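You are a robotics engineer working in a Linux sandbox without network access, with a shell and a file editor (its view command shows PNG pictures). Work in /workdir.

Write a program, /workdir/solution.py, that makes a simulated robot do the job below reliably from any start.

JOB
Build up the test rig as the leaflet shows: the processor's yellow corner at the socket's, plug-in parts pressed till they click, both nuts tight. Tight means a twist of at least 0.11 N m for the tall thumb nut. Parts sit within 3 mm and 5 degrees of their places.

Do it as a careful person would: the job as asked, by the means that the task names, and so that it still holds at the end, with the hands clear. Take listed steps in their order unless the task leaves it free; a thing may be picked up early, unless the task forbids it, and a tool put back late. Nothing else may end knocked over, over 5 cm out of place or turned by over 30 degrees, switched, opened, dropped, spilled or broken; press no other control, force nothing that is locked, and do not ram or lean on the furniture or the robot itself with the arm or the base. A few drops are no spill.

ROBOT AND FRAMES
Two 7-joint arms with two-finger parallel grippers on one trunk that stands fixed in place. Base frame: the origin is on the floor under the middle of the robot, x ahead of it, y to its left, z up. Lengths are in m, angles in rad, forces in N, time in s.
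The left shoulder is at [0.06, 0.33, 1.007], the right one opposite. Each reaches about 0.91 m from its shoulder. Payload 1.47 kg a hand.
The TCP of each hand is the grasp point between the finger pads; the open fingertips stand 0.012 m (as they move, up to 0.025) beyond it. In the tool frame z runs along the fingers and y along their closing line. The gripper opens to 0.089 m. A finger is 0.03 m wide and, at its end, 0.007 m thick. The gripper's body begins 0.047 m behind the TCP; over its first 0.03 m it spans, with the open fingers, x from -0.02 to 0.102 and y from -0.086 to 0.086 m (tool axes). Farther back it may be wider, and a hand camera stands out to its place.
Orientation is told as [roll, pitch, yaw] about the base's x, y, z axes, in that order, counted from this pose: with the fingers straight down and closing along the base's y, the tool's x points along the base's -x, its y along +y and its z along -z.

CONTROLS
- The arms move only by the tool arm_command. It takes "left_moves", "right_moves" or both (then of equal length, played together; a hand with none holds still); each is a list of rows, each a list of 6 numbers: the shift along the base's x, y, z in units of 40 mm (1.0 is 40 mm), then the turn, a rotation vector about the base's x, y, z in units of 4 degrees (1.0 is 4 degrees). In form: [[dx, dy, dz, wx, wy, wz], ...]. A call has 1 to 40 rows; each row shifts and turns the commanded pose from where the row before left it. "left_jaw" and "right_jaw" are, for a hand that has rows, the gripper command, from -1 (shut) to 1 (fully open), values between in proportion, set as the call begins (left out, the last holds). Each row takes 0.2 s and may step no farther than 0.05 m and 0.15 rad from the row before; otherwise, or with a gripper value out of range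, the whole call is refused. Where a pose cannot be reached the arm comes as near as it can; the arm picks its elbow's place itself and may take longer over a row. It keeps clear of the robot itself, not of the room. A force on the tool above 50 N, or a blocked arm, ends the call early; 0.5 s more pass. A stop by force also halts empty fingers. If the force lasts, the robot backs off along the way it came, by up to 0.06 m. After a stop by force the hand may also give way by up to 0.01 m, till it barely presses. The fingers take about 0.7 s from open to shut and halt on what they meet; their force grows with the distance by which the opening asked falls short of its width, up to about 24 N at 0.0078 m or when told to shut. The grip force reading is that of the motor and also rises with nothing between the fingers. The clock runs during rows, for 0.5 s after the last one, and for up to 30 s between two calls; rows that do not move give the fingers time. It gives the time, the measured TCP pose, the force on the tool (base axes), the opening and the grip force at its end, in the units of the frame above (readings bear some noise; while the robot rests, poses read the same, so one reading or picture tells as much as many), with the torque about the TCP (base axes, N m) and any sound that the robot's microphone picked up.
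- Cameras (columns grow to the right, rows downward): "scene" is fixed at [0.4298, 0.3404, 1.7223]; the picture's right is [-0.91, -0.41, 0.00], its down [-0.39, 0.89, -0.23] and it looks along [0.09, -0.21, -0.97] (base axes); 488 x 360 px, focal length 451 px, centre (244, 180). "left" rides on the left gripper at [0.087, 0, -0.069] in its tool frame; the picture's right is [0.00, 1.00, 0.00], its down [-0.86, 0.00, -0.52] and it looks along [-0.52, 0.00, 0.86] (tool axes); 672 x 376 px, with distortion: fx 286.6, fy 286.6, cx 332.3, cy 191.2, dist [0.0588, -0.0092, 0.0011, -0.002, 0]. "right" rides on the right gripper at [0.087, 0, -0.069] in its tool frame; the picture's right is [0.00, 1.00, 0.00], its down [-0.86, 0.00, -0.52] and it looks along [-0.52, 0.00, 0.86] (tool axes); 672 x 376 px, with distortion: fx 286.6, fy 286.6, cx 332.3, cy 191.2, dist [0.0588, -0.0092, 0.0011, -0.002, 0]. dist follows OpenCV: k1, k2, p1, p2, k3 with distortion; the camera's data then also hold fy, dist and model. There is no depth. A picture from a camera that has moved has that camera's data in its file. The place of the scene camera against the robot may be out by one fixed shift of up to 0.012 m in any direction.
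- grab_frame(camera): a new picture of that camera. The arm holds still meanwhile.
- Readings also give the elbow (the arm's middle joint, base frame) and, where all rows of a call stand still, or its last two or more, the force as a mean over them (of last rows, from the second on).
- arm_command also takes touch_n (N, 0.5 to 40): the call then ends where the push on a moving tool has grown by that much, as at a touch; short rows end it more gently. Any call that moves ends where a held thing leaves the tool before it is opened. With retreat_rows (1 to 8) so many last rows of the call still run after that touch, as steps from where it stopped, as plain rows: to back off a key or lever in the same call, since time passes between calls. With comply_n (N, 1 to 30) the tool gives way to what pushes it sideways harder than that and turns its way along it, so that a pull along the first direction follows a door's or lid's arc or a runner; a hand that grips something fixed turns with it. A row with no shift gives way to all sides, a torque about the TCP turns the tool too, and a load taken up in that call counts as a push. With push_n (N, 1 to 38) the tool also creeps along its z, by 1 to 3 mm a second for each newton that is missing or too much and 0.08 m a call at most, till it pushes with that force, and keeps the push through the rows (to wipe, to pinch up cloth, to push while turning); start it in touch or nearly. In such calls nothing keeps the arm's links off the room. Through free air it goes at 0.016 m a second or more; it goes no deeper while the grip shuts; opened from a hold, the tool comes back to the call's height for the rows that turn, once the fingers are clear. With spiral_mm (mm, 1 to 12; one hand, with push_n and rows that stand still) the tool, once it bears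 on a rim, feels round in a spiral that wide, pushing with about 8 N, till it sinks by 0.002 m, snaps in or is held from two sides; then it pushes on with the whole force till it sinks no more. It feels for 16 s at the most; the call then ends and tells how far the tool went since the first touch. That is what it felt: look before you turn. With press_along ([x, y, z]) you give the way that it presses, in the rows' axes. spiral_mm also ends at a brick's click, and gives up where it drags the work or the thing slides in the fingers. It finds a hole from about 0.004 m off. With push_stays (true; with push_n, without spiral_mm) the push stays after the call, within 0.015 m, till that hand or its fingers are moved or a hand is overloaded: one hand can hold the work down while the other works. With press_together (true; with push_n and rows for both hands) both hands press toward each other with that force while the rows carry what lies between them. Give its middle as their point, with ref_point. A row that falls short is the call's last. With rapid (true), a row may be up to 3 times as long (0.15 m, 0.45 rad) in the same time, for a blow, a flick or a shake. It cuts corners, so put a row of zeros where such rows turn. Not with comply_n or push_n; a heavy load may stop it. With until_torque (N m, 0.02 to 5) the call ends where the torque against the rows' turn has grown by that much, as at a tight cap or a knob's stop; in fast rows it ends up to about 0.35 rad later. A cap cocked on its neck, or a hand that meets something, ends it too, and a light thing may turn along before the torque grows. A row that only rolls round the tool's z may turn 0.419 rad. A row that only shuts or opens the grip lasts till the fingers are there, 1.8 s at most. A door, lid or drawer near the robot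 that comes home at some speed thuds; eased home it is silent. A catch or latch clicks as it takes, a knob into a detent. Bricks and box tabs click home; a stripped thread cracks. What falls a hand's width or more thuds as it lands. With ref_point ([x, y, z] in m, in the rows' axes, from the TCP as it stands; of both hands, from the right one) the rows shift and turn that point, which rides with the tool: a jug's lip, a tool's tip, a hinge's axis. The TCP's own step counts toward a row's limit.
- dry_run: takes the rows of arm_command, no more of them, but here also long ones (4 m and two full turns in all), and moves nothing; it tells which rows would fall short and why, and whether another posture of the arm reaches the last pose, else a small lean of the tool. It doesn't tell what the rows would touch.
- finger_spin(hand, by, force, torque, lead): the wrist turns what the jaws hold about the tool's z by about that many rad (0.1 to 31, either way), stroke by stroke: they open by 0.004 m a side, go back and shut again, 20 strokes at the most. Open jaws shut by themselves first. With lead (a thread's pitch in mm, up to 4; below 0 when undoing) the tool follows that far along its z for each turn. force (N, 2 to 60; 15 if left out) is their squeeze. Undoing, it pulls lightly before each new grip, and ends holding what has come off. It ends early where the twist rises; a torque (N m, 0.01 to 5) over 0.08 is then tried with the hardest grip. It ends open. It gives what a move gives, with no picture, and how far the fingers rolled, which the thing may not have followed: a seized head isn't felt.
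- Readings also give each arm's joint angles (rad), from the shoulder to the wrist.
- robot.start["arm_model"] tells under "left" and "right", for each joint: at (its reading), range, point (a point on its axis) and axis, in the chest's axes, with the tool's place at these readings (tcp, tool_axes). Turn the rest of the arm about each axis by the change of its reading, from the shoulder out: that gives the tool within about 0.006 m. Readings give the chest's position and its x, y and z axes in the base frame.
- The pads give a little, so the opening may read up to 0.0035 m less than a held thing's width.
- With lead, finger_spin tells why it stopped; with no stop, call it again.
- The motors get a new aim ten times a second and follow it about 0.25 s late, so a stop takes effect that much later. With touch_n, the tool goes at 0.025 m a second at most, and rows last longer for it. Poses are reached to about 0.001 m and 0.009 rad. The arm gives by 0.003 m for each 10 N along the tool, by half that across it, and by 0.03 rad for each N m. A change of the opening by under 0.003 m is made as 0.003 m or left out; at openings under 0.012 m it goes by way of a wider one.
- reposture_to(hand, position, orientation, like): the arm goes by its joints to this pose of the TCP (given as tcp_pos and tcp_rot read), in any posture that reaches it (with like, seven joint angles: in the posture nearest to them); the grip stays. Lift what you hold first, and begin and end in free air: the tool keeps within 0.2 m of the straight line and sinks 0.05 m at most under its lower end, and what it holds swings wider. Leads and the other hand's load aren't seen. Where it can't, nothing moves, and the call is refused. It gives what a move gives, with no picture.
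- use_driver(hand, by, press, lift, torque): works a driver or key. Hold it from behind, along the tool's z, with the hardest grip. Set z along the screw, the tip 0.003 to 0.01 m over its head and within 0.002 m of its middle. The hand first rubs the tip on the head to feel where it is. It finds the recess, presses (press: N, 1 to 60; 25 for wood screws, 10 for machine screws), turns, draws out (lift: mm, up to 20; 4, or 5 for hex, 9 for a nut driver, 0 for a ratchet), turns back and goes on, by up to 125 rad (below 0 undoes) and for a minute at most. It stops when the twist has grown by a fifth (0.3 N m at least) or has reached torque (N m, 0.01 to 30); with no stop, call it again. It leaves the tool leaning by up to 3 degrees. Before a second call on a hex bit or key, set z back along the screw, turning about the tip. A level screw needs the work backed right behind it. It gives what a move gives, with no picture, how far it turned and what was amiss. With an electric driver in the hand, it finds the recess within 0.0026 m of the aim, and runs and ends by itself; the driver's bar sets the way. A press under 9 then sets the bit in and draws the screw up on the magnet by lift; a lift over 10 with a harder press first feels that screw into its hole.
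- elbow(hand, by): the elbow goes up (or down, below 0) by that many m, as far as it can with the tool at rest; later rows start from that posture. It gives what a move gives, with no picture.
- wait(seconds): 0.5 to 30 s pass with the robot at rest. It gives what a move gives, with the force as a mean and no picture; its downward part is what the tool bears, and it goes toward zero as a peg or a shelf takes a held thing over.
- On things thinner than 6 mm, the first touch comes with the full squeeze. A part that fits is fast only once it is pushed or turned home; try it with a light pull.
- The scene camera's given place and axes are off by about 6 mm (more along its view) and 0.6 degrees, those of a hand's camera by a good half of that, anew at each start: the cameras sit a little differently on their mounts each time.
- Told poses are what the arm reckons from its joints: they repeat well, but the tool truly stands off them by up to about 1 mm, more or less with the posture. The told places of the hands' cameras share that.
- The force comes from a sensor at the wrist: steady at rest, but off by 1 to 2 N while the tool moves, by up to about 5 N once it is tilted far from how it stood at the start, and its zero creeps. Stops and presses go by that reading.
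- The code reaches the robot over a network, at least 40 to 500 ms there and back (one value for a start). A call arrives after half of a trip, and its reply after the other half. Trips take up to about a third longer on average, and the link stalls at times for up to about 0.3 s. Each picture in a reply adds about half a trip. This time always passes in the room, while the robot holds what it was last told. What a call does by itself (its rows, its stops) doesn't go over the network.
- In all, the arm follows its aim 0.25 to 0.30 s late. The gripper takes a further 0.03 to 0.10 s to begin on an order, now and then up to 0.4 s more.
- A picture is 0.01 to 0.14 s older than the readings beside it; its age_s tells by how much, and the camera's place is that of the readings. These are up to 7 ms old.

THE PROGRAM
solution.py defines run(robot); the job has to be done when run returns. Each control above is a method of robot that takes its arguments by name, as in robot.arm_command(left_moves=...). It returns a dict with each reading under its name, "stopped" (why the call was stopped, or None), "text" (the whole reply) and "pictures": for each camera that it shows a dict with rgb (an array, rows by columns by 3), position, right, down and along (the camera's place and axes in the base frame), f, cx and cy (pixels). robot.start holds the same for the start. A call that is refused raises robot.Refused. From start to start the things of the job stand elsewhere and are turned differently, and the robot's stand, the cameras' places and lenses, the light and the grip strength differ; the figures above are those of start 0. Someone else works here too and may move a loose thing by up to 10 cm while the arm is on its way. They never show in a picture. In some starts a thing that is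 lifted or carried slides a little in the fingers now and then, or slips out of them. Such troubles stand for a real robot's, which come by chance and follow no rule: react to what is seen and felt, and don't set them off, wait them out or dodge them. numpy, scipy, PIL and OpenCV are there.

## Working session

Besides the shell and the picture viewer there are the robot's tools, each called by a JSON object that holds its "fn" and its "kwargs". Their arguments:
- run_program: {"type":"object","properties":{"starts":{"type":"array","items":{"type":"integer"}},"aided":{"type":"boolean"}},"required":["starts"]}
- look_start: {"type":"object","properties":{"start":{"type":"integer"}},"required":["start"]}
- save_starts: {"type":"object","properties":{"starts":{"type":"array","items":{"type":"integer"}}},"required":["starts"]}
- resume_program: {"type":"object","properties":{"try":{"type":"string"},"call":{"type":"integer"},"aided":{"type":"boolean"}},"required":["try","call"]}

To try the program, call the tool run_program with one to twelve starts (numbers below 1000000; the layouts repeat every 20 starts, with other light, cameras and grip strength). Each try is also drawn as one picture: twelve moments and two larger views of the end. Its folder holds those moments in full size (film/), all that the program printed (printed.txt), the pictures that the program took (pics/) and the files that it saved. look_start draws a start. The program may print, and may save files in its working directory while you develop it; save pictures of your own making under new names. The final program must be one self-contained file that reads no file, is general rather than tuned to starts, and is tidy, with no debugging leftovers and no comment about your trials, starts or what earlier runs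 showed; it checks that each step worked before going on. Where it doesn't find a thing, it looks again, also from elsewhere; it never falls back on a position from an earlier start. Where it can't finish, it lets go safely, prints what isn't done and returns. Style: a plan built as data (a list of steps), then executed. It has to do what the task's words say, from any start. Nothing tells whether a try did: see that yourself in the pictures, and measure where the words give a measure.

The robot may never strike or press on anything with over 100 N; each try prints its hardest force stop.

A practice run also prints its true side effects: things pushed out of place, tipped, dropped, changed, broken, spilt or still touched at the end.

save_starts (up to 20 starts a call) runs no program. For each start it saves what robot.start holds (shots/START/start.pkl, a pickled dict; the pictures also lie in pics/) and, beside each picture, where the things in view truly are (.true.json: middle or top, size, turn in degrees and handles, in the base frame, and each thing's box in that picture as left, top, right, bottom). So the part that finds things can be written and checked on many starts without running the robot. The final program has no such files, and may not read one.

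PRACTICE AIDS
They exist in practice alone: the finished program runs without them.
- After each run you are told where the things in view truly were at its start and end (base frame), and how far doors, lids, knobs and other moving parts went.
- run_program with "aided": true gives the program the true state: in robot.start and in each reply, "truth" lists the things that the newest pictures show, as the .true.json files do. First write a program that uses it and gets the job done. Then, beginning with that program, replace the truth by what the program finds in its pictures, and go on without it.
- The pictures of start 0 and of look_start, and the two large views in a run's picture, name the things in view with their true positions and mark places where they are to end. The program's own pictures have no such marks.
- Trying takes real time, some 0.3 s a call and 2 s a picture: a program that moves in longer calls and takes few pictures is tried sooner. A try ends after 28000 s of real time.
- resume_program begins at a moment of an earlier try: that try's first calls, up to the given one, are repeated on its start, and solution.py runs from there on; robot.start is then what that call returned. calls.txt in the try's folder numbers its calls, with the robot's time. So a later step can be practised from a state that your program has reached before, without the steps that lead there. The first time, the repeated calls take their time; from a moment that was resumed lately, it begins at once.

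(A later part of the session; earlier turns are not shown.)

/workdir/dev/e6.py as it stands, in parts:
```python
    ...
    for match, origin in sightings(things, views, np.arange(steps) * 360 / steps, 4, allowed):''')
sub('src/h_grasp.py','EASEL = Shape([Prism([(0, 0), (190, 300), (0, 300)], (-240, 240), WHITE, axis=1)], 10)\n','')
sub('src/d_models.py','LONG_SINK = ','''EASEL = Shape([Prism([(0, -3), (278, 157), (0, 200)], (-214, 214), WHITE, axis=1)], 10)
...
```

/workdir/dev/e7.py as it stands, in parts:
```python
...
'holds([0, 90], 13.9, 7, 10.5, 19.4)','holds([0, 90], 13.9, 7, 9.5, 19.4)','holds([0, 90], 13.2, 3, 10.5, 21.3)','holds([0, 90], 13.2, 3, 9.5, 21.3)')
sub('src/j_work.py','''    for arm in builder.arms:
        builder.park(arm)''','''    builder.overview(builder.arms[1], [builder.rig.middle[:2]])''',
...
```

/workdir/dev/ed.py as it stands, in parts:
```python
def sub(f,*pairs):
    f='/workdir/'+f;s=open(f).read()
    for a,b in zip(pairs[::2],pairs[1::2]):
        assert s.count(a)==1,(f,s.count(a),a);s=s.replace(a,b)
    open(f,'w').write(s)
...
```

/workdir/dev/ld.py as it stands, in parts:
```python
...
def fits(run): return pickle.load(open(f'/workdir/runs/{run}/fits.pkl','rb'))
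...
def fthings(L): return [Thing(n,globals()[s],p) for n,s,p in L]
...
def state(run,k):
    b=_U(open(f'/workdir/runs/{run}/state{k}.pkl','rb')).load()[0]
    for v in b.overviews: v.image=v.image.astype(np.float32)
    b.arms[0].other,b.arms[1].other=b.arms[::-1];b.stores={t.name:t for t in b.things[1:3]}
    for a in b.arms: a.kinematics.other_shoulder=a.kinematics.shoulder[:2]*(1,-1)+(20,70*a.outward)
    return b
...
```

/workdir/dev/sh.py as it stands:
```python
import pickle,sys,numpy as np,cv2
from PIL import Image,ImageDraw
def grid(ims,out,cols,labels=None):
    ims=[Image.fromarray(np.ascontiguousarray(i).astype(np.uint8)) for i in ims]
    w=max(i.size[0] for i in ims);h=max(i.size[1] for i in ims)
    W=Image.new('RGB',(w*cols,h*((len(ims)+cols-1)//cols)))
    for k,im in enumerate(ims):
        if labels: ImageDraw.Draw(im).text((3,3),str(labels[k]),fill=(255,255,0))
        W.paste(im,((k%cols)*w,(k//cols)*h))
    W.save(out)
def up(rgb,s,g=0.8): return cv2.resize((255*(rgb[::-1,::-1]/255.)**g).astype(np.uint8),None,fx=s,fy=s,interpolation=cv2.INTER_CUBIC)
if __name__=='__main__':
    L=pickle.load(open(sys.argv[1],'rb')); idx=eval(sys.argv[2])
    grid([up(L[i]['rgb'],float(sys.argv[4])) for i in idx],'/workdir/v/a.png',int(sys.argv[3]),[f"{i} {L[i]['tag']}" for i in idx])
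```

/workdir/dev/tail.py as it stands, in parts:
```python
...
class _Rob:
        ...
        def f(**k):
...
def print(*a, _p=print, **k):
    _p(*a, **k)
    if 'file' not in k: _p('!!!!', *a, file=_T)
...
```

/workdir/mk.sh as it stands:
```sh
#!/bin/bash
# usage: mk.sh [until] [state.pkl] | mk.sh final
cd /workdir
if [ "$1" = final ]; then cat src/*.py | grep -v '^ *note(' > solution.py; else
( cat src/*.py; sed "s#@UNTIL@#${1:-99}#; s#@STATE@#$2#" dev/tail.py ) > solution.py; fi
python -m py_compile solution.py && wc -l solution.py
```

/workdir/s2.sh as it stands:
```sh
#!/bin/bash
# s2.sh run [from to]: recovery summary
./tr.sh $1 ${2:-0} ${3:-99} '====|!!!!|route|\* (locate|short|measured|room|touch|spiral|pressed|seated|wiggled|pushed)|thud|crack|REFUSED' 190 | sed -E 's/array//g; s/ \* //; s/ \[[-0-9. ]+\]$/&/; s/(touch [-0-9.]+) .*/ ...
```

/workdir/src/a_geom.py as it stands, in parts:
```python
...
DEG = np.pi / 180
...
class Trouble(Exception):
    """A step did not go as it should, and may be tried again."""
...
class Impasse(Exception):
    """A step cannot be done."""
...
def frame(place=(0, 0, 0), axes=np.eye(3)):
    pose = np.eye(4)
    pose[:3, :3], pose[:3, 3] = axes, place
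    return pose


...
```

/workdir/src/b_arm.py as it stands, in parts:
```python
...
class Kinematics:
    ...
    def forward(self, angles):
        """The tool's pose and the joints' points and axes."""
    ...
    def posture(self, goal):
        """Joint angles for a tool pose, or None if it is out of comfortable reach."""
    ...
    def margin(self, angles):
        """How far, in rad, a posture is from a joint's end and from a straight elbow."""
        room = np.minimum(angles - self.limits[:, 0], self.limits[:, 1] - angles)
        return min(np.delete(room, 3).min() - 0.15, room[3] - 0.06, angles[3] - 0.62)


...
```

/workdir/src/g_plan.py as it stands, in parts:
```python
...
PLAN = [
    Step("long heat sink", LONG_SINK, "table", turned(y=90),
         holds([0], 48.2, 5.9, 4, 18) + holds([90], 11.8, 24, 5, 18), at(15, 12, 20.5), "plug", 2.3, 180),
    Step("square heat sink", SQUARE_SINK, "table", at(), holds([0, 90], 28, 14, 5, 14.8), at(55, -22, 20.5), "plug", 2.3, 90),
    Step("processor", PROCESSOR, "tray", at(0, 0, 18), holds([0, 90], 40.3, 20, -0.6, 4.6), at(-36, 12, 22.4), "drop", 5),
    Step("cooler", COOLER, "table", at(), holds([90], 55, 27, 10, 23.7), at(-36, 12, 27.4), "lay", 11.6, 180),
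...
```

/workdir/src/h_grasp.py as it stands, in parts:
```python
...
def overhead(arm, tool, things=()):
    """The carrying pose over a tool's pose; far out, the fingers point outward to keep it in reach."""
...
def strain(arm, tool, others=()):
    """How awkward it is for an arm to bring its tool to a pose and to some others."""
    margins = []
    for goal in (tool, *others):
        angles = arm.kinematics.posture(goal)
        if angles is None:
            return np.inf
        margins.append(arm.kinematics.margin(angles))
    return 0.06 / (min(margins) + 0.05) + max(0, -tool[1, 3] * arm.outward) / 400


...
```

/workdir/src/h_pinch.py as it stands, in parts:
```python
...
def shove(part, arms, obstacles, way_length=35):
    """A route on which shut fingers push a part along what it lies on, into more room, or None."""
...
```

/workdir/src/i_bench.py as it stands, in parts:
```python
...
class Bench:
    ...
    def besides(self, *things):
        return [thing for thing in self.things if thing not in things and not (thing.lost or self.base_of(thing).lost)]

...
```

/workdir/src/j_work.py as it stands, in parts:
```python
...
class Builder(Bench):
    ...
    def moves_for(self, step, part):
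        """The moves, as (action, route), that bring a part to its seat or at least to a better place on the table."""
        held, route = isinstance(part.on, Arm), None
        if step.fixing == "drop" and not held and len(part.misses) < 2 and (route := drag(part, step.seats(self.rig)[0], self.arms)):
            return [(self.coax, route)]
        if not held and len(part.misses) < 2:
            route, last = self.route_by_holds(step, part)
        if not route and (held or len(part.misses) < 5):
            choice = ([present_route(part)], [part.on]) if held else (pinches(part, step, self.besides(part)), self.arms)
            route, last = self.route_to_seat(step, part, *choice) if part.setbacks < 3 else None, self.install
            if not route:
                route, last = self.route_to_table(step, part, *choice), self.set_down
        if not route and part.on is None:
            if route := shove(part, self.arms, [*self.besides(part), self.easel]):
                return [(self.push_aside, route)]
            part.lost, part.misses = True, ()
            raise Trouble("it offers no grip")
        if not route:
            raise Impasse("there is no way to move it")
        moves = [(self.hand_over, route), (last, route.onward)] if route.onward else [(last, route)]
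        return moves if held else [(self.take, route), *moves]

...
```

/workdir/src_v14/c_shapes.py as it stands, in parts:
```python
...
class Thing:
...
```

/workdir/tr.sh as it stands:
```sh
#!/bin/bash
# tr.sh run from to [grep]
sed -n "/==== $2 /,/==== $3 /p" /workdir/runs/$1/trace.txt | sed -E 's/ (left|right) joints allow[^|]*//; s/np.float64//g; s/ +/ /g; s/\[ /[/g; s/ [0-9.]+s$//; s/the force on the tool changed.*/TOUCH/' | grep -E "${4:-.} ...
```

```bash
cd /workdir && for s in 25 26 28; do echo "--- $s"; ./s2.sh 027_start$s | cut -c1-230; done
```

```text
--- 25

--- 26

--- 28

==== 0 long heat sink (call 39)
 route take hand_over install ('l', (3.9), 'w18.0/28.0', '', 'slant', 0, 70, ([-21., -0., 9.]), ([1., 0., -0.])) ('r', (1.4), 'w48.2/58.2', '', 'slant', 90, 0, ([0., 0., 30.]) | short -0.55
!!!! long heat sink: DELIBERATE DROP
locate#33 q0.94 s399019 [452.86 -31.73 770.08] tilt 109
locate#48 q0.91 s388671 [452.8 -32. 769.79] tilt 109
 route push_aside ('l', (6.6), 'w0.0/0.0', 'g', 'slant', 0, 0, ([-17., -44., 20.]), ([0.9, 0.1, 0.3])) | pushed 38.82
locate#51 q0.90 s464571 [479.98 -10.35 763.85] tilt 89
 route take hand_over install ('r', (4.8), 'w48.2/53.2', 'g', 'slant', 0, 69, ([24., 0., -2.]), ([-1., -0., -0.])) ('l', (0.8), 'w11.8/21.8', '', 'slant', 89, 0, ([0., 0., 32. | short 0.17 | measured 0.81 [0.96 -0.03 1.02 -0.17 3.
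==== 9 clock module (call 137)
 route take install ('l', (1.1), 'w5.2/19.2', '', 'slant', 0, 0, ([-2., 0., 36.]), ([0., 0., -1.])) | short -0.2
!!!! clock module: DELIBERATE DROP
locate#76 q0.90 s85230 [302.8 94.16 741.41] tilt 91
locate#91 q0.93 s209053 [302.61 94.55 741.36] tilt 91
 route push_aside ('l', (7.1), 'w0.0/0.0', 'g', 'slant', 0, 0, ([18., 24., -11.]), ([-1., -0., 0.])) | pushed 39.3
locate#94 q0.91 s237395 [335.67 92.98 741.56] tilt 91
 route take hand_over install ('r', (10.5), 'w23.7/28.7', 'g', 'slant', 24, 47, ([26., -0., 13.]), ([-0.9, 0. , -0.4])) ('l', (2.4), 'w5.2/15.2', '', 'slant', 91, 0, ([-2., 0. | short 1.39 | measured 0.78 [-0.66 -0.81 0.36 1.46 -1
==== 14 network card (call 233)
 route take install ('l', (0.6), 'w2.7/16.7', '', 'slant', 0, 0, ([-1., -10., 44.]), ([0., 0., -1.])) | short -0.37
!!!! network card: DELIBERATE DROP
locate#119 q0.81 s641791 [454.51 68.15 762.13] tilt 90
locate#134 q0.79 s557211 [454.8 68.05 762.39] tilt 90
 route push_aside ('l', (5.0), 'w0.0/0.0', 'g', 'slant', 0, 0, ([15., -36., 76.]), ([-0.9, 0.5, -0. ])) | pushed 39.25
locate#137 q0.76 s897181 [462.75 69.87 753.59] tilt 90
locate#152 q0.78 s917868 [462.55 69.66 753.97] tilt 89
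 route take hand_over install ('l', (7.7), 'w62.5/67.5', 'g', 'slant', 16, 57, ([19., -5., 45.]), ([-1. , -0. , -0.2])) ('r', (1.7), 'w2.7/12.7', '', 'slant', 89, 0, ([-1., -1 | short -0.47 | measured 0.73 [-0.08 0.02 0.22 -0.8 1.
!!!! cpu 296
```

```bash
cd /workdir && for s in 25 26; do echo "--- $s"; ./s2.sh 027_start$s 7 99 | cut -c1-260; done
```

```text
--- 25

==== 7 first memory module (call 38)
 route take install ('l', (0.9), 'w5.7/19.7', '', 'slant', 0, 0, ([0., 1., 38.]), ([0., 0., -1.])) | short -0.12 | touch 0.12 | pressed -1.18
==== 8 second memory module (call 63)
 route take install ('l', (1.5), 'w5.7/19.7', '', 'slant', 0, 0, ([0., 1., 38.]), ([0., 0., -1.])) | short 0.1
!!!! second memory module: DELIBERATE DROP
locate#41 q0.94 s3176422 [573.73 214.51 756.92] tilt 89
locate#56 q0.94 s3822300 [573.85 214.46 756.73] tilt 89
 route take hand_over install ('l', (4.8), 'w34.1/44.1', '', 'slant', 0, 69, ([-18., 51., 17.]), ([1., -0., -0.])) ('r', (1.5), 'w5.7/15.7', '', 'slant', 89, 0, ([0., 0., 53.] | short 0.57 | measured 0.83 [-0.48 -0.59 0.01 0.79 -0.11 -0.37] | room 7.3961124 | 
==== 13 graphics card (call 135)
 route take install ('l', (0.8), 'w12.6/26.6', '', 'slant', 0, 0, ([-6., -1., 60.]), ([0., 0., -1.])) | short 0.47
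!!!! graphics card: DELIBERATE DROP
locate#81 q0.66 s1465434 [675. 175.71 772.93] tilt 39
 route take install ('l', (5.4), 'w12.6/26.6', '', 'slant', 39, 5, ([-6., -22., 71.]), ([-0. , -0.1, -1. ])) | short 0.49 | REFUSED reposture_to it found no way there; nothing moved
!!!! graphics card: the left arm fell short
 route install ('l', (0.5), 'w12.9/20.9', '', 'slant', 61, 5, ([-6., -22., 72.]), ([-0. , -0.1, -1. ])) | REFUSED reposture_to it found no way there; nothing moved
!!!! graphics card: the left arm fell short
 route install ('l', (0.5), 'w12.9/20.9', '', 'slant', 73, 5, ([-6., -22., 72.]), ([-0. , -0.1, -1. ])) | REFUSED reposture_to it found no way there; nothing moved
!!!! graphics card: the left arm fell short
 route set_down ('l', (2.5), 'w12.9/20.9', '', 'slant', 77, 0, ([-6., -22., 72.]), ([-0. , -0.1, -1. ])) | REFUSED reposture_to it found no way there; nothing moved
locate#88 q0.81 s1955922 [511.18 316.23 747.13] tilt 89
locate#103 q0.80 s2993598 [511.1 316.38 747.18] tilt 89
 route take hand_over install ('l', (4.0), 'w56.5/66.5', '', 'slant', 0, 69, ([12., -62., 36.]), ([-1., 0., -0.])) ('r', (0.6), 'w12.6/22.6', '', 'slant', 89, 0, ([-6., -3., 7 | short -0.23 | measured 0.82 [-0.96 -0.48 0.24 0.72 -0.16 -0.12] | room 6.9054184 |
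!!!! cpu 176
--- 26

==== 7 first memory module (call 38)
 route take install ('l', (1.2), 'w5.7/19.7', '', 'slant', 0, 0, ([-0., -1., 38.]), ([0., 0., -1.])) | short 0.82
!!!! first memory module: DELIBERATE DROP
locate#30 q0.96 s3386947 [638.77 130.1 752.38] tilt 96
 route push_aside ('l', (11.4), 'w0.0/0.0', 'g', 'slant', 0, 0, ([-23., 84., -10.]), ([1. , 0. , 0.1])) | pushed 39.4
locate#33 q0.94 s2485135 [644. 116.2 751.02] tilt 88
 route take hand_over install ('l', (6.1), 'w34.0/44.0', 'g', 'slant', 12, 69, ([-19., -72., 17.]), ([1. , 0.2, -0. ])) ('r', (0.8), 'w5.7/15.7', '', 'slant', 88, 0, ([-0., -1 | short -0.73 | measured 0.88 [-0.85 0.35 0.95 -0.43 0.57 0.97] | room 9.356178 | to
==== 8 second memory module (call 121)
 route take install ('l', (1.8), 'w5.7/19.7', '', 'slant', 0, 0, ([0., 1., 38.]), ([0., 0., -1.])) | short 0.08
!!!! second memory module: DELIBERATE DROP
locate#58 q0.98 s713231 [579.48 142.81 764.43] tilt 3
locate#75 q0.98 s763915 [579.13 142.98 764.6 ] tilt 2
!!!! FAILED second memory module there is no way to move it
==== 15 flash drive (call 155)
 route take install ('r', (1.8), 'w4.6/18.6', '', 'slant', 10, 10, ([-0., -0., 81.]), ([0. , 0.2, -1. ])) | short 0.29
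!!!! flash drive: DELIBERATE DROP
locate#82 q0.69 s315123 [630.47 123.31 754. ] tilt 96
locate#97 q0.66 s304621 [630.42 123.34 754.27] tilt 95
 route push_aside ('l', (9.5), 'w0.0/0.0', 'g', 'slant', 0, 0, ([22., -27., -13.]), ([-1. , -0.1, 0.1])) | pushed 40.0
locate#100 q0.64 s282127 [622.71 114.43 755.35] tilt 96
locate#115 q0.65 s300189 [623.03 114.38 754.96] tilt 96
 route take hand_over install ('l', (4.2), 'w21.5/31.5', 'g', 'slant', 4, 76, ([24., 0., 19.]), ([-1. , 0. , 0.1])) ('r', (0.6), 'w4.6/14.6', '', 'slant', 96, 0, ([0., 0., 84. | short -1.41 | measured 0.78 [-0.81 -0.36 0.78 1.03 -2.94 0.52] | room 14.531097 | 
!!!! flash drive: it did not click home
 route install ('r', (0.3), 'w4.8/12.8', '', 'slant', 90, 1, ([-1., -0., 83.]), ([0., 0., -1.])) | touch -1.76 | wiggled | wiggled | measured 0.65 [0.1 0.22 4.79 0.27 1.03 -0.44]
!!!! flash drive: it did not click home
 route install ('r', (0.3), 'w4.8/12.8', '', 'slant', 90, 2, ([-0., -0., 88.]), ([0., 0., -1.])) | touch -2.18 | wiggled | wiggled | measured 0.64 [-0. 0.05 2.02 0.05 0.31 0.13]
!!!! flash drive: it did not click home
 route set_down ('r', (1.5), 'w4.8/12.8', '', 'slant', 90, 0, ([-0., -1., 90.]), ([0., 0., -1.])) | REFUSED reposture_to it found no way there; nothing moved
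locate#159 q0.92 s85307 [425.17 -42.59 779.94] tilt 180
 route take hand_over install ('l', (5.4), 'w4.6/14.6', '', 'slant', 0, 106, ([-0., 1., -7.]), ([0., 0., 1.])) ('r', (0.5), 'w4.6/14.6', '', 'slant', 180, 0, ([0., 0., 79.]),  | short -0.11 | measured 0.79 [0.84 0.09 -1.89 -0.28 0.27 -0.29] | room 35.17411 | t
!!!! cpu 258
```

```bash
cd /workdir && ./tr.sh 027_start25 13 99 . 250 | sed -n '22,75p'; grep -h REFUSED runs/0{17,22}*/trace.txt | sort | uniq -c
```

```text
 * lifted [-0.1 -0.1 -1.7]
148 334s arm_ l [698.5 177. 910.7] F [0. -0.3 -1.4] w 12.9 
149 335s arm_ l [698.4 177.2 861. ] F [0. -0.5 -1.7] w 12.9 
150 336s arm_ l {'left_jaw': -0.21} [698.4 177.1 891. ] F [-0.3 -0.3 -0.5] w 35.1 
!!!! graphics card: DELIBERATE DROP
151 338s arm_ l {'left_jaw': -1.0} [698.6 176.9 891.1] F [-0.1 -0.5 -0.3] w 0.0 
152 339s repo l [699.6 171.3 876.1] F [0.1 -0.4 -0.7] w 0.0 
153 pic left ([0.675, 0.176, 0.773], -94.0, 39)
154 342s repo l [699.8 171.8 875.3] F [-0.2 -0.3 0. ] w 0.0 
155 pic left ([0.675, 0.176, 0.773], -94.0, 39)
156 345s repo l [700.1 171.8 874.8] F [0. -0.2 -0.6] w 0.0 
157 pic left ([0.675, 0.176, 0.773], -94.0, 39)
158 352s repo l [700. 171.9 875. ] F [-0.1 -0.4 -0.3] w 0.0 
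159 pic left ([0.675, 0.176, 0.773], -94.0, 39)
 * locate#81 q0.66 s1465434 [675. 175.71 772.93] tilt 39
 route take install ('l', (5.4), 'w12.6/26.6', '', 'slant', 39, 5, array([-6., -22., 71.]), array([-0. , -0.1, -1. ]))
160 376s repo l [625.5 162.3 881.1] F [0. -0.4 -0.4] w 0.0 
161 377s arm_ l {'left_jaw': -0.4} [625.8 162.6 881.1] F [0.1 -0.3 -0.3] w 26.9 
162 pic left ([0.675, 0.176, 0.773], -94.0, 39)
 fit#82 follow graphics card q0.62 n1497 [-0.01 0.01 0.03 -0. -0. -0.04]
 fit#83 follow graphics card q0.50 n237 [0.05 0.42 0.05 -0. -0. -0.33]
163 381s arm_ l {'touch_n': 5} [625.8 164. 832.3] F [0.1 -0.6 -0.1] w 26.9 
164 pic left ([0.675, 0.176, 0.773], -94.0, 39)
 fit#84 follow graphics card q0.62 n1827 [-0.12 -0.46 0.41 -0. 0. 0.31]
 fit#85 follow graphics card q0.66 n326 [0.26 0.16 -0.03 -0. -0. -0.11]
165 383s arm_ l {'touch_n': 5} [632.3 162.3 823.4] F [0.3 -0.4 -0.8] w 26.9 
166 pic left ([0.675, 0.176, 0.773], -94.0, 39)
 fit#86 follow graphics card q0.65 n2070 [-0.21 -0.16 -0.38 0. -0. 0.07]
 fit#87 follow graphics card q0.73 n297 [-0.47 -0.55 0.03 -0. -0. -0.16]
167 386s arm_ l {'touch_n': 3.0} [649.5 160.7 800.9] F [-0.1 -0.4 -0.2] w 26.9 
 * short 0.49
168 388s arm_ l {'left_jaw': -1.0} [649.4 160.7 801.1] F [-0.1 -0.5 0. ] w 12.9 
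169 389s arm_ l [649.7 161.1 810.2] F [0.1 -0.4 -1.5] w 12.9 
 * lifted [0.2 0. -1.3]
170 391s arm_ l [649.9 161.4 903.9] F [0. -0.2 -1.5] w 12.9 
REFUSED reposture_to it found no way there; nothing moved
171 394s arm_ l [789.1 76.9 994.1] F [0.1 -0.3 -1.8] w 12.9 
172 395s arm_ l [788.7 76.6 990.4] F [0.1 -0.2 -1.5] w 12.9 left hand out of reach, approached as far as the arm can: row 2 (row 2: the arm is stretched; short by 0.004 m and 0.105 rad)
173 396s arm_ l [788.5 76.2 990.6] F [0. -0.4 -1.6] w 12.9 left hand out of reach, approached as far as the arm can: row 1 (row 1: the arm is stretched; short by 0.005 m and 0.105 rad)
!!!! graphics card: the left arm fell short
174 397s arm_ l {'left_jaw': -1.0} [788.5 76.2 990.5] F [0. -0.3 -1.7] w 12.9 
 route install ('l', (0.5), 'w12.9/20.9', '', 'slant', 61, 5, array([-6., -22., 72.]), array([-0. , -0.1, -1. ]))
REFUSED reposture_to it found no way there; nothing moved
175 399s arm_ l [818.4 53.5 1037.7] F [0. -0.4 -1.3] w 12.9 left hand out of reach, approached as far as the arm can: row 3 (row 3: the arm is stretched; short by 0.014 m and 0.052 rad)
176 400s arm_ l [825.2 49.4 1048.3] F [0.1 -0.2 -1.6] w 12.9 left hand out of reach, approached as far as the arm can: row 1 (row 1: the arm is stretched; short by 0.008 m and 0.017 rad)
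!!!! graphics card: the left arm fell short
177 400s arm_ l {'left_jaw': -1.0} [825.2 49.5 1048.6] F [0.1 -0.3 -1.7] w 12.9 
 route install ('l', (0.5), 'w12.9/20.9', '', 'slant', 73, 5, array([-6., -22., 72.]), array([-0. , -0.1, -1. ]))
REFUSED reposture_to it found no way there; nothing moved
178 402s arm_ l [831.9 51.4 1059.9] F [0. -0.4 -1.9] w 12.9 left hand out of reach, approached as far as the arm can: row 1 (row 1: the arm is stretched; short by 0.01 m and 0.035 rad)
179 403s arm_ l [835.9 53.3 1068.2] F [-0.1 -0.2 -1.7] w 12.9 left hand out of reach, approached as far as the arm can: row 1 (row 1: the arm is stretched; short by 0.012 m and 0.035 rad)
!!!! graphics card: the left arm fell short
180 404s arm_ l {'left_jaw': -1.0} [835.9 53.3 1068.2] F [0. -0.3 -1.6] w 12.9 
 route set_down ('l', (2.5), 'w12.9/20.9', '', 'slant', 77, 0, array([-6., -22., 72.]), array([-0. , -0.1, -1. ]))
      7 REFUSED reposture_to it found no way there; nothing moved
```

```bash
cd /workdir && cat > dev/y9.py <<'E'
exec(open('/workdir/dev/ld.py').read())
run='027_start25';b=state(run,13);f=fits(run)[87];tool=f['views'][0][0][1][0];a=b.arms[0];K=a.kinematics
start=frame((649.9,161.4,903.9),tool[:3,:3]);print(start);q0=K.posture(start);print(q0,K.limits.T)
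st=PLAN[13];part=b.parts[st.name];part.pose=fthings(f['things'])[0].pose;part.on=None;part.stray=True
def note(*a):pass
r=b.moves_for(st,part)[0][1];goal=overhead(a,r.target@r.grip,[Thing('p',part.shape,r.target)]);print(goal);q1=K.posture(goal);print(q1)
for q in np.linspace(q0,q1,7): p=K.forward(q)[0];print(p[:3,3],p[:3,2])
E
python dev/y9.py; grep -B2 -A4 REFUSED runs/0{17,22}*/trace.txt | cut -c1-170 | head -70
```

```text
[[ -0.12  -0.78   0.61 649.9 ]
 [ -0.99   0.06  -0.12 161.4 ]
 [  0.06  -0.62  -0.78 903.9 ]
 [  0.     0.     0.     1.  ]]
[ 0.21  0.28  0.    2.17 -0.61  0.01 -0.85] [[-3.05 -2.02 -3.05 -0.05 -3.05 -1.66 -3.05]
 [ 3.05  2.06  3.05  3.16  3.05  3.11  3.05]]
[[  0.01  -1.     0.   640.03]
 [ -1.    -0.01  -0.09 -36.09]
 [  0.09  -0.    -1.   920.93]
 [  0.     0.     0.     1.  ]]
[ 0.54  0.8   0.    1.02  0.08  1.28 -1.05]
[649.92 161.44 903.93] [ 0.61 -0.12 -0.78]
[683.13 151.29 907.09] [ 0.57 -0.05 -0.82]
[702.24 130.92 909.23] [ 0.49  0.   -0.87]
[707.25 100.26 910.38] [ 0.4   0.01 -0.92]
[698.31  60.41 911.58] [ 0.28 -0.   -0.96]
[675.68  13.74 914.49] [ 0.15 -0.04 -0.99]
[639.88 -36.   920.87] [ 0.   -0.09 -1.  ]
runs/017_start24/trace.txt-   * lifted [0. 0. 0.]
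runs/017_start24/trace.txt-50 116s arm_ l  [779.2 121.9 879.2] F [0.2 0.1 0.5] w 17.9 
runs/017_start24/trace.txt:REFUSED reposture_to it found no way there; nothing moved
runs/017_start24/trace.txt-51 119s arm_ l  [ 657.5   56.1 1027.9] F [-0.1  0.2  0.5] w 17.9 
runs/017_start24/trace.txt-52 122s arm_ l  [ 531.5   20.4 1027.6] F [0.  0.2 0.4] w 17.9 
runs/017_start24/trace.txt-53 124s arm_ l  [ 429.2   22.7 1028.4] F [ 0.1 -0.1  0.6] w 17.9 
runs/017_start24/trace.txt-54 126s arm_ r {'right_jaw': 0.31} [ 330.6 -479.7 1000.2] F [-0.1  0.4  0.2] w 58.9 
--
runs/017_start25/trace.txt-   * lifted [-0.3  0.1 -0.3]
runs/017_start25/trace.txt-49 123s arm_ r  [ 712.4 -194.3  875.6] F [ 0.1  0.2 -0.1] w 48.0 
runs/017_start25/trace.txt:REFUSED reposture_to it found no way there; nothing moved
runs/017_start25/trace.txt-50 127s arm_ r  [ 606.5 -101.9 1022.7] F [ 0.1 -0.2  0.2] w 48.0 
runs/017_start25/trace.txt-51 130s arm_ r  [ 508.   -40.6 1022.5] F [ 0.2 -0.2 -0.1] w 48.0 
runs/017_start25/trace.txt-52 133s arm_ r  [ 430.6  -19.2 1023.1] F [ 0.3 -0.5  0. ] w 48.0 
runs/017_start25/trace.txt-53 135s arm_ l {'left_jaw': -0.51} [ 330.   479.7 1000.1] F [ 0.1 -0.5  0.1] w 21.5 
--
runs/017_start35/trace.txt-   * lifted [-0.1  0.3 -0.7]
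runs/017_start35/trace.txt-249 693s arm_ l  [761.7  -6.4 882.5] F [-0.1 -0.4 -0.5] w 50.0 
runs/017_start35/trace.txt:REFUSED reposture_to it found no way there; nothing moved
runs/017_start35/trace.txt-250 697s arm_ l  [696.1 -11.9 887.4] F [ 0.  -0.1 -0.5] w 50.0 
runs/017_start35/trace.txt-251 701s arm_ l  [617.9  -0.5 887.9] F [ 0.   0.  -0.3] w 50.0 
runs/017_start35/trace.txt-252 705s arm_ l  [529.4  26.3 881.2] F [-0.1 -0.2 -0.9] w 50.0 
runs/017_start35/trace.txt-253 pic left
--
runs/022_start44/trace.txt-   * lifted [-0.4  0.  -0.6]
runs/022_start44/trace.txt-50 114s arm_ l  [779.  121.6 878.9] F [ 0.   0.1 -0.1] w 18.0 
runs/022_start44/trace.txt:REFUSED reposture_to it found no way there; nothing moved
runs/022_start44/trace.txt-51 117s arm_ l  [ 657.9   57.2 1027.8] F [-0.2  0.2 -0.2] w 18.0 
runs/022_start44/trace.txt-52 119s arm_ l  [ 533.1   21.2 1027.8] F [-0.1  0.2 -0.2] w 18.0 
runs/022_start44/trace.txt-53 122s arm_ l  [ 430.3   22.  1027.5] F [ 0.1  0.  -0.2] w 18.0 
runs/022_start44/trace.txt-54 123s arm_ r {'right_jaw': 0.31} [ 330.2 -479.6  999.7] F [-0.5  0.6  0.3] w 57.6 
--
runs/022_start44/trace.txt-558 1455s arm_ l  [766.3 304.8 934.7] F [-1.1  0.6 -0.7] w 1.6 
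runs/022_start44/trace.txt-559 1456s arm_ l  [766.4 304.7 945.7] F [-1.3  0.4 -1. ] w 1.6 
runs/022_start44/trace.txt:REFUSED reposture_to it found no way there; nothing moved
runs/022_start44/trace.txt-560 1459s arm_ l  [ 635.   174.7 1032.8] F [-1.2  0.5 -1. ] w 1.6 
runs/022_start44/trace.txt-561 1462s arm_ l  [ 511.1   80.4 1032.6] F [-1.   0.4 -1. ] w 1.6 
runs/022_start44/trace.txt-562 1465s arm_ l  [ 425.7   48.7 1032. ] F [-0.9  0.4 -1.4] w 1.6 
runs/022_start44/trace.txt-563 1466s arm_ l  [ 426.4   49.9 1022.1] F [-0.8  0.5 -1.4] w 1.6 
--
runs/022_start44/trace.txt-     route set_down ('r', np.float64(10.9), 'w1.6/9.6', '', 'slant', 20, 50, array([ -5., -10.,  63.]), array([-0. ,  0.3, -0.9])) 0.5s
runs/022_start44/trace.txt-630 1596s arm_ r  [689.1  84.9 910.9] F [-0.1  1.1 -1.5] w 1.6 
runs/022_start44/trace.txt:REFUSED reposture_to it found no way there; nothing moved
runs/022_start44/trace.txt-631 1598s arm_ r  [626.1  64.9 945.2] F [-0.4  0.5 -1.6] w 1.6 
runs/022_start44/trace.txt-632 1601s arm_ r  [542.2  24.1 958.1] F [-0.4  0.3 -1.5] w 1.6 
runs/022_start44/trace.txt-633 1604s arm_ r  [443.7 -35.5 936.7] F [-0.2  0.3 -1.8] w 1.6 
runs/022_start44/trace.txt-634 1609s arm_ r {'touch_n': 3.0} [443.3 -35.4 830.9] F [-0.3  0.3 -1.3] w 1.6 
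--
runs/022_start45/trace.txt-   * lifted [-0.5  0.5  0.1]
runs/022_start45/trace.txt-49 120s arm_ r  [ 712.  -193.8  875.3] F [ 0.3 -0.2 -0.2] w 48.0 
runs/022_start45/trace.txt:REFUSED reposture_to it found no way there; nothing moved
runs/022_start45/trace.txt-50 124s arm_ r  [ 605.1 -101.8 1022.7] F [ 0.9 -0.4 -0.1] w 48.0 
runs/022_start45/trace.txt-51 127s arm_ r  [ 506.7  -40.1 1022.7] F [ 1.3 -0.6  0.3] w 48.0 
runs/022_start45/trace.txt-52 131s arm_ r  [ 430.4  -20.1 1022.5] F [ 1.6 -0.3  0.4] w 48.0 
runs/022_start45/trace.txt-53 132s arm_ l {'left_jaw': -0.51} [ 329.9  480.  1000.3] F [ 0.  -0.2 -0.2] w 21.6 
```

```bash
cd /workdir && cat >> dev/y9.py <<'E'
print(K.forward(q0)[1:]);
for j in (-0.3,0,0.3,0.6): q=q0.copy();q[5]=j;A=K.forward(q)[2];print(j,np.arccos(A[4]@A[6])/DEG)
E
python dev/y9.py | tail -20; grep -n "" runs/027_start25/calls.txt | sed -n '160,175p' | cut -c1-400
```

```text
[698.31  60.41 911.58] [ 0.28 -0.   -0.96]
[675.68  13.74 914.49] [ 0.15 -0.04 -0.99]
[639.88 -36.   920.87] [ 0.   -0.09 -1.  ]
(array([[  59.87,  330.02, 1007.  ],
       [  59.87,  330.02, 1007.  ],
       [ 139.77,  312.99, 1288.4 ],
       [ 189.02,  302.51, 1273.75],
       [ 459.81,  244.81, 1057.63],
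       [ 459.81,  244.81, 1057.63],
       [ 558.05,  180.14, 1020.77]]), array([[ 0.  ,  0.  , -1.  ],
       [ 0.21,  0.98,  0.  ],
       [-0.27,  0.06, -0.96],
       [ 0.21,  0.98,  0.  ],
       [-0.62,  0.13,  0.77],
       [ 0.6 ,  0.71,  0.36],
       [-0.61,  0.12,  0.78]]))
-0.3 17.18714543890431
0 0.0028224059996129073
0.3 17.190322541752643
0.6 34.37905629363935
160:160 376.0 s reposture_to
161:161 377.2 s arm_command
162:162 377.4 s grab_frame
163:163 380.9 s arm_command
164:164 381.1 s grab_frame
165:165 383.4 s arm_command
166:166 383.6 s grab_frame
167:167 386.4 s arm_command
168:168 387.5 s arm_command
169:169 389.3 s arm_command
170:170 391.1 s arm_command
171:171 393.9 s arm_command
172:172 395.0 s arm_command
173:173 396.0 s arm_command
174:174 396.9 s arm_command
175:175 398.6 s arm_command
```

```bash
cd /workdir && cp -r src src_v15 && python - <<'E'
import sys;sys.path.insert(0,'dev')
from ed import *
sub('src/h_grasp.py','''    margins = []
    for goal in (tool, *others):
        angles = arm.kinematics.posture(goal)
        if angles is None:
            return np.inf
        margins.append(arm.kinematics.margin(angles))
    return 0.06 / (min(margins) + 0.05) + max(0, -tool[1, 3] * arm.outward) / 400
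''','''    costs = []
    for goal in (tool, *others):
        angles = arm.kinematics.posture(goal)
        if angles is None:
            return np.inf
        straight_wrist = max(0, 1 - abs(angles[5]) / 0.3)
        costs.append(0.06 / (arm.kinematics.margin(angles) + 0.05) + 4 * straight_wrist)
    return max(costs) + max(0, -tool[1, 3] * arm.outward) / 400
''')
sub('src/j_work.py','''        if not route and part.on is None:
            if route := shove(part, self.arms, [*self.besides(part), self.easel]):
                return [(self.push_aside, route)]
            part.lost, part.misses = True, ()
            raise Trouble("it offers no grip")
        if not route:
            raise Impasse("there is no way to move it")
''','''        if not route and held:
            raise Impasse("there is no way to move it")
        if not route:
            if part.on is None and (route := shove(part, self.arms, [*self.besides(part), self.easel])):
                return [(self.push_aside, route)]
            part.on, part.lost, part.misses = None, True, ()
            raise Trouble("it offers no grip")
''')
E
cat dev/y3.py; python dev/y9.py | head -20
```

```text
exec(open('/workdir/dev/ld.py').read())
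import time
def note(*a): pass
for run in sorted(glob.glob('/workdir/runs/022_*'))+sorted(glob.glob('/workdir/runs/017_*')):
    run=run.split('/')[-1];b=state(run,0);st=PLAN[0];p=b.parts[st.name]
    if p.lost: print(run,'lost');continue
    t=time.time();M=b.moves_for(st,p);old=[l for l in open(f'/workdir/runs/{run}/trace.txt') if ' route ' in l][0]
    print(run,[a.__name__ for a,_ in M],M[0][1].arm.side[0],round(M[0][1].cost,1),M[0][1].target[:2,3],f'{time.time()-t:.1f}s |',old[10:55].replace('np.float64',''))
[[ -0.12  -0.78   0.61 649.9 ]
 [ -0.99   0.06  -0.12 161.4 ]
 [  0.06  -0.62  -0.78 903.9 ]
 [  0.     0.     0.     1.  ]]
[ 0.21  0.28  0.    2.17 -0.61  0.01 -0.85] [[-3.05 -2.02 -3.05 -0.05 -3.05 -1.66 -3.05]
 [ 3.05  2.06  3.05  3.16  3.05  3.11  3.05]]
[[ -0.01   1.     0.   640.03]
 [  1.     0.01  -0.09 -36.09]
 [ -0.09   0.    -1.   920.93]
 [  0.     0.     0.     1.  ]]
[0.54 0.8  0.   1.02 0.08 1.28 2.1 ]
[649.92 161.44 903.93] [ 0.61 -0.12 -0.78]
[683.18 151.26 907.12] [ 0.57 -0.05 -0.82]
[702.34 130.89 909.28] [ 0.49  0.   -0.87]
[707.36 100.25 910.43] [ 0.4   0.01 -0.92]
[698.41  60.41 911.62] [ 0.28 -0.   -0.96]
[675.74  13.75 914.51] [ 0.15 -0.04 -0.99]
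[639.88 -36.   920.87] [ 0.   -0.09 -1.  ]
(array([[  59.87,  330.02, 1007.  ],
       [  59.87,  330.02, 1007.  ],
```

```bash
cd /workdir && python dev/y3.py 2>&1 | cut -c1-170; ./mk.sh final; python -m pyflakes solution.py 2>&1 | head; grep -n "note\|_d(" solution.py; awk 'length>135' solution.py | wc -l
```

```text
022_start36 ['take', 'set_down'] r 11.3 [452.    10.92] 1.1s |  take set_down ('r', (11.3), 'w48.2
022_start37 ['take', 'set_down'] r 11.5 [453.82 -59.82] 0.9s |  take set_down ('r', (11.5), 'w48.2
022_start38 ['take', 'hand_over', 'install'] l 3.3 [430.     3.08] 8.7s |  take hand_over install ('l', (3.3)
022_start39 ['take', 'set_down'] r 11.9 [680.   -15.08] 0.7s |  take set_down ('r', (11.9), 'w48.2
022_start40 ['take', 'hand_over', 'install'] r 4.1 [430.    -3.08] 23.1s |  take hand_over install ('r', (4.1)
022_start41 ['take', 'hand_over', 'install'] r 3.1 [430.    -3.08] 8.3s |  take hand_over install ('r', (3.1)
022_start42 ['take', 'hand_over', 'install'] r 4.2 [430.    -3.08] 12.9s |  take hand_over install ('r', (4.2)
022_start43 ['take', 'set_down'] r 11.7 [463.08 -92.  ] 1.4s |  take set_down ('r', (11.7), 'w48.2
022_start44 ['take', 'hand_over', 'install'] l 4.9 [430.     3.08] 33.6s |  take hand_over install ('l', (4.9)
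022_start45 ['take', 'hand_over', 'install'] r 3.2 [430.    -3.08] 8.9s |  take hand_over install ('r', (3.2)
022_start46 ['take', 'hand_over', 'install'] r 3.4 [430.    -3.08] 8.0s |  take hand_over install ('r', (3.4)
022_start51 ['take', 'set_down'] r 12.4 [572.92   0.  ] 0.8s |  take set_down ('r', (12.4), 'w48.2
017_start24 ['take', 'hand_over', 'install'] l 4.9 [430.     3.08] 34.4s |  take hand_over install ('l', (4.9)
017_start25 ['take', 'hand_over', 'install'] r 3.2 [430.    -3.08] 9.9s |  take hand_over install ('r', (3.2)
017_start26 ['take', 'hand_over', 'install'] r 3.4 [430.    -3.08] 7.7s |  take hand_over install ('r', (3.4)
017_start27 ['take', 'set_down'] r 11.9 [431.82  -9.82] 0.6s |  take set_down ('r', (11.9), 'w48.2
017_start28 ['take', 'hand_over', 'install'] l 3.9 [430.     3.08] 7.6s |  take hand_over install ('l', (3.9)
017_start29 ['take', 'set_down'] r 11.9 [453.08 -78.  ] 1.1s |  take set_down ('r', (11.9), 'w48.2
017_start30 ['take', 'set_down'] r 15.3 [370.   -14.92] 0.6s |  take set_down ('r', (11.6), 'w48.2
017_start31 ['take', 'set_down'] r 12.3 [568.    -3.08] 0.6s |  take set_down ('r', (12.3), 'w48.2
017_start32 ['take', 'set_down'] r 11.7 [402.    22.92] 0.8s |  take set_down ('r', (11.7), 'w48.2
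017_start33 ['take', 'set_down'] r 11.7 [508.18 -46.18] 0.8s |  take set_down ('r', (11.7), 'w48.2
017_start34 ['take', 'set_down'] r 12.6 [392.18  21.82] 0.6s |  take set_down ('r', (12.6), 'w48.2
017_start35 ['take', 'set_down'] r 11.6 [400.     8.92] 1.2s |  take set_down ('r', (11.6), 'w48.2
2271 solution.py
python3.13: No module named pyflakes
2
```

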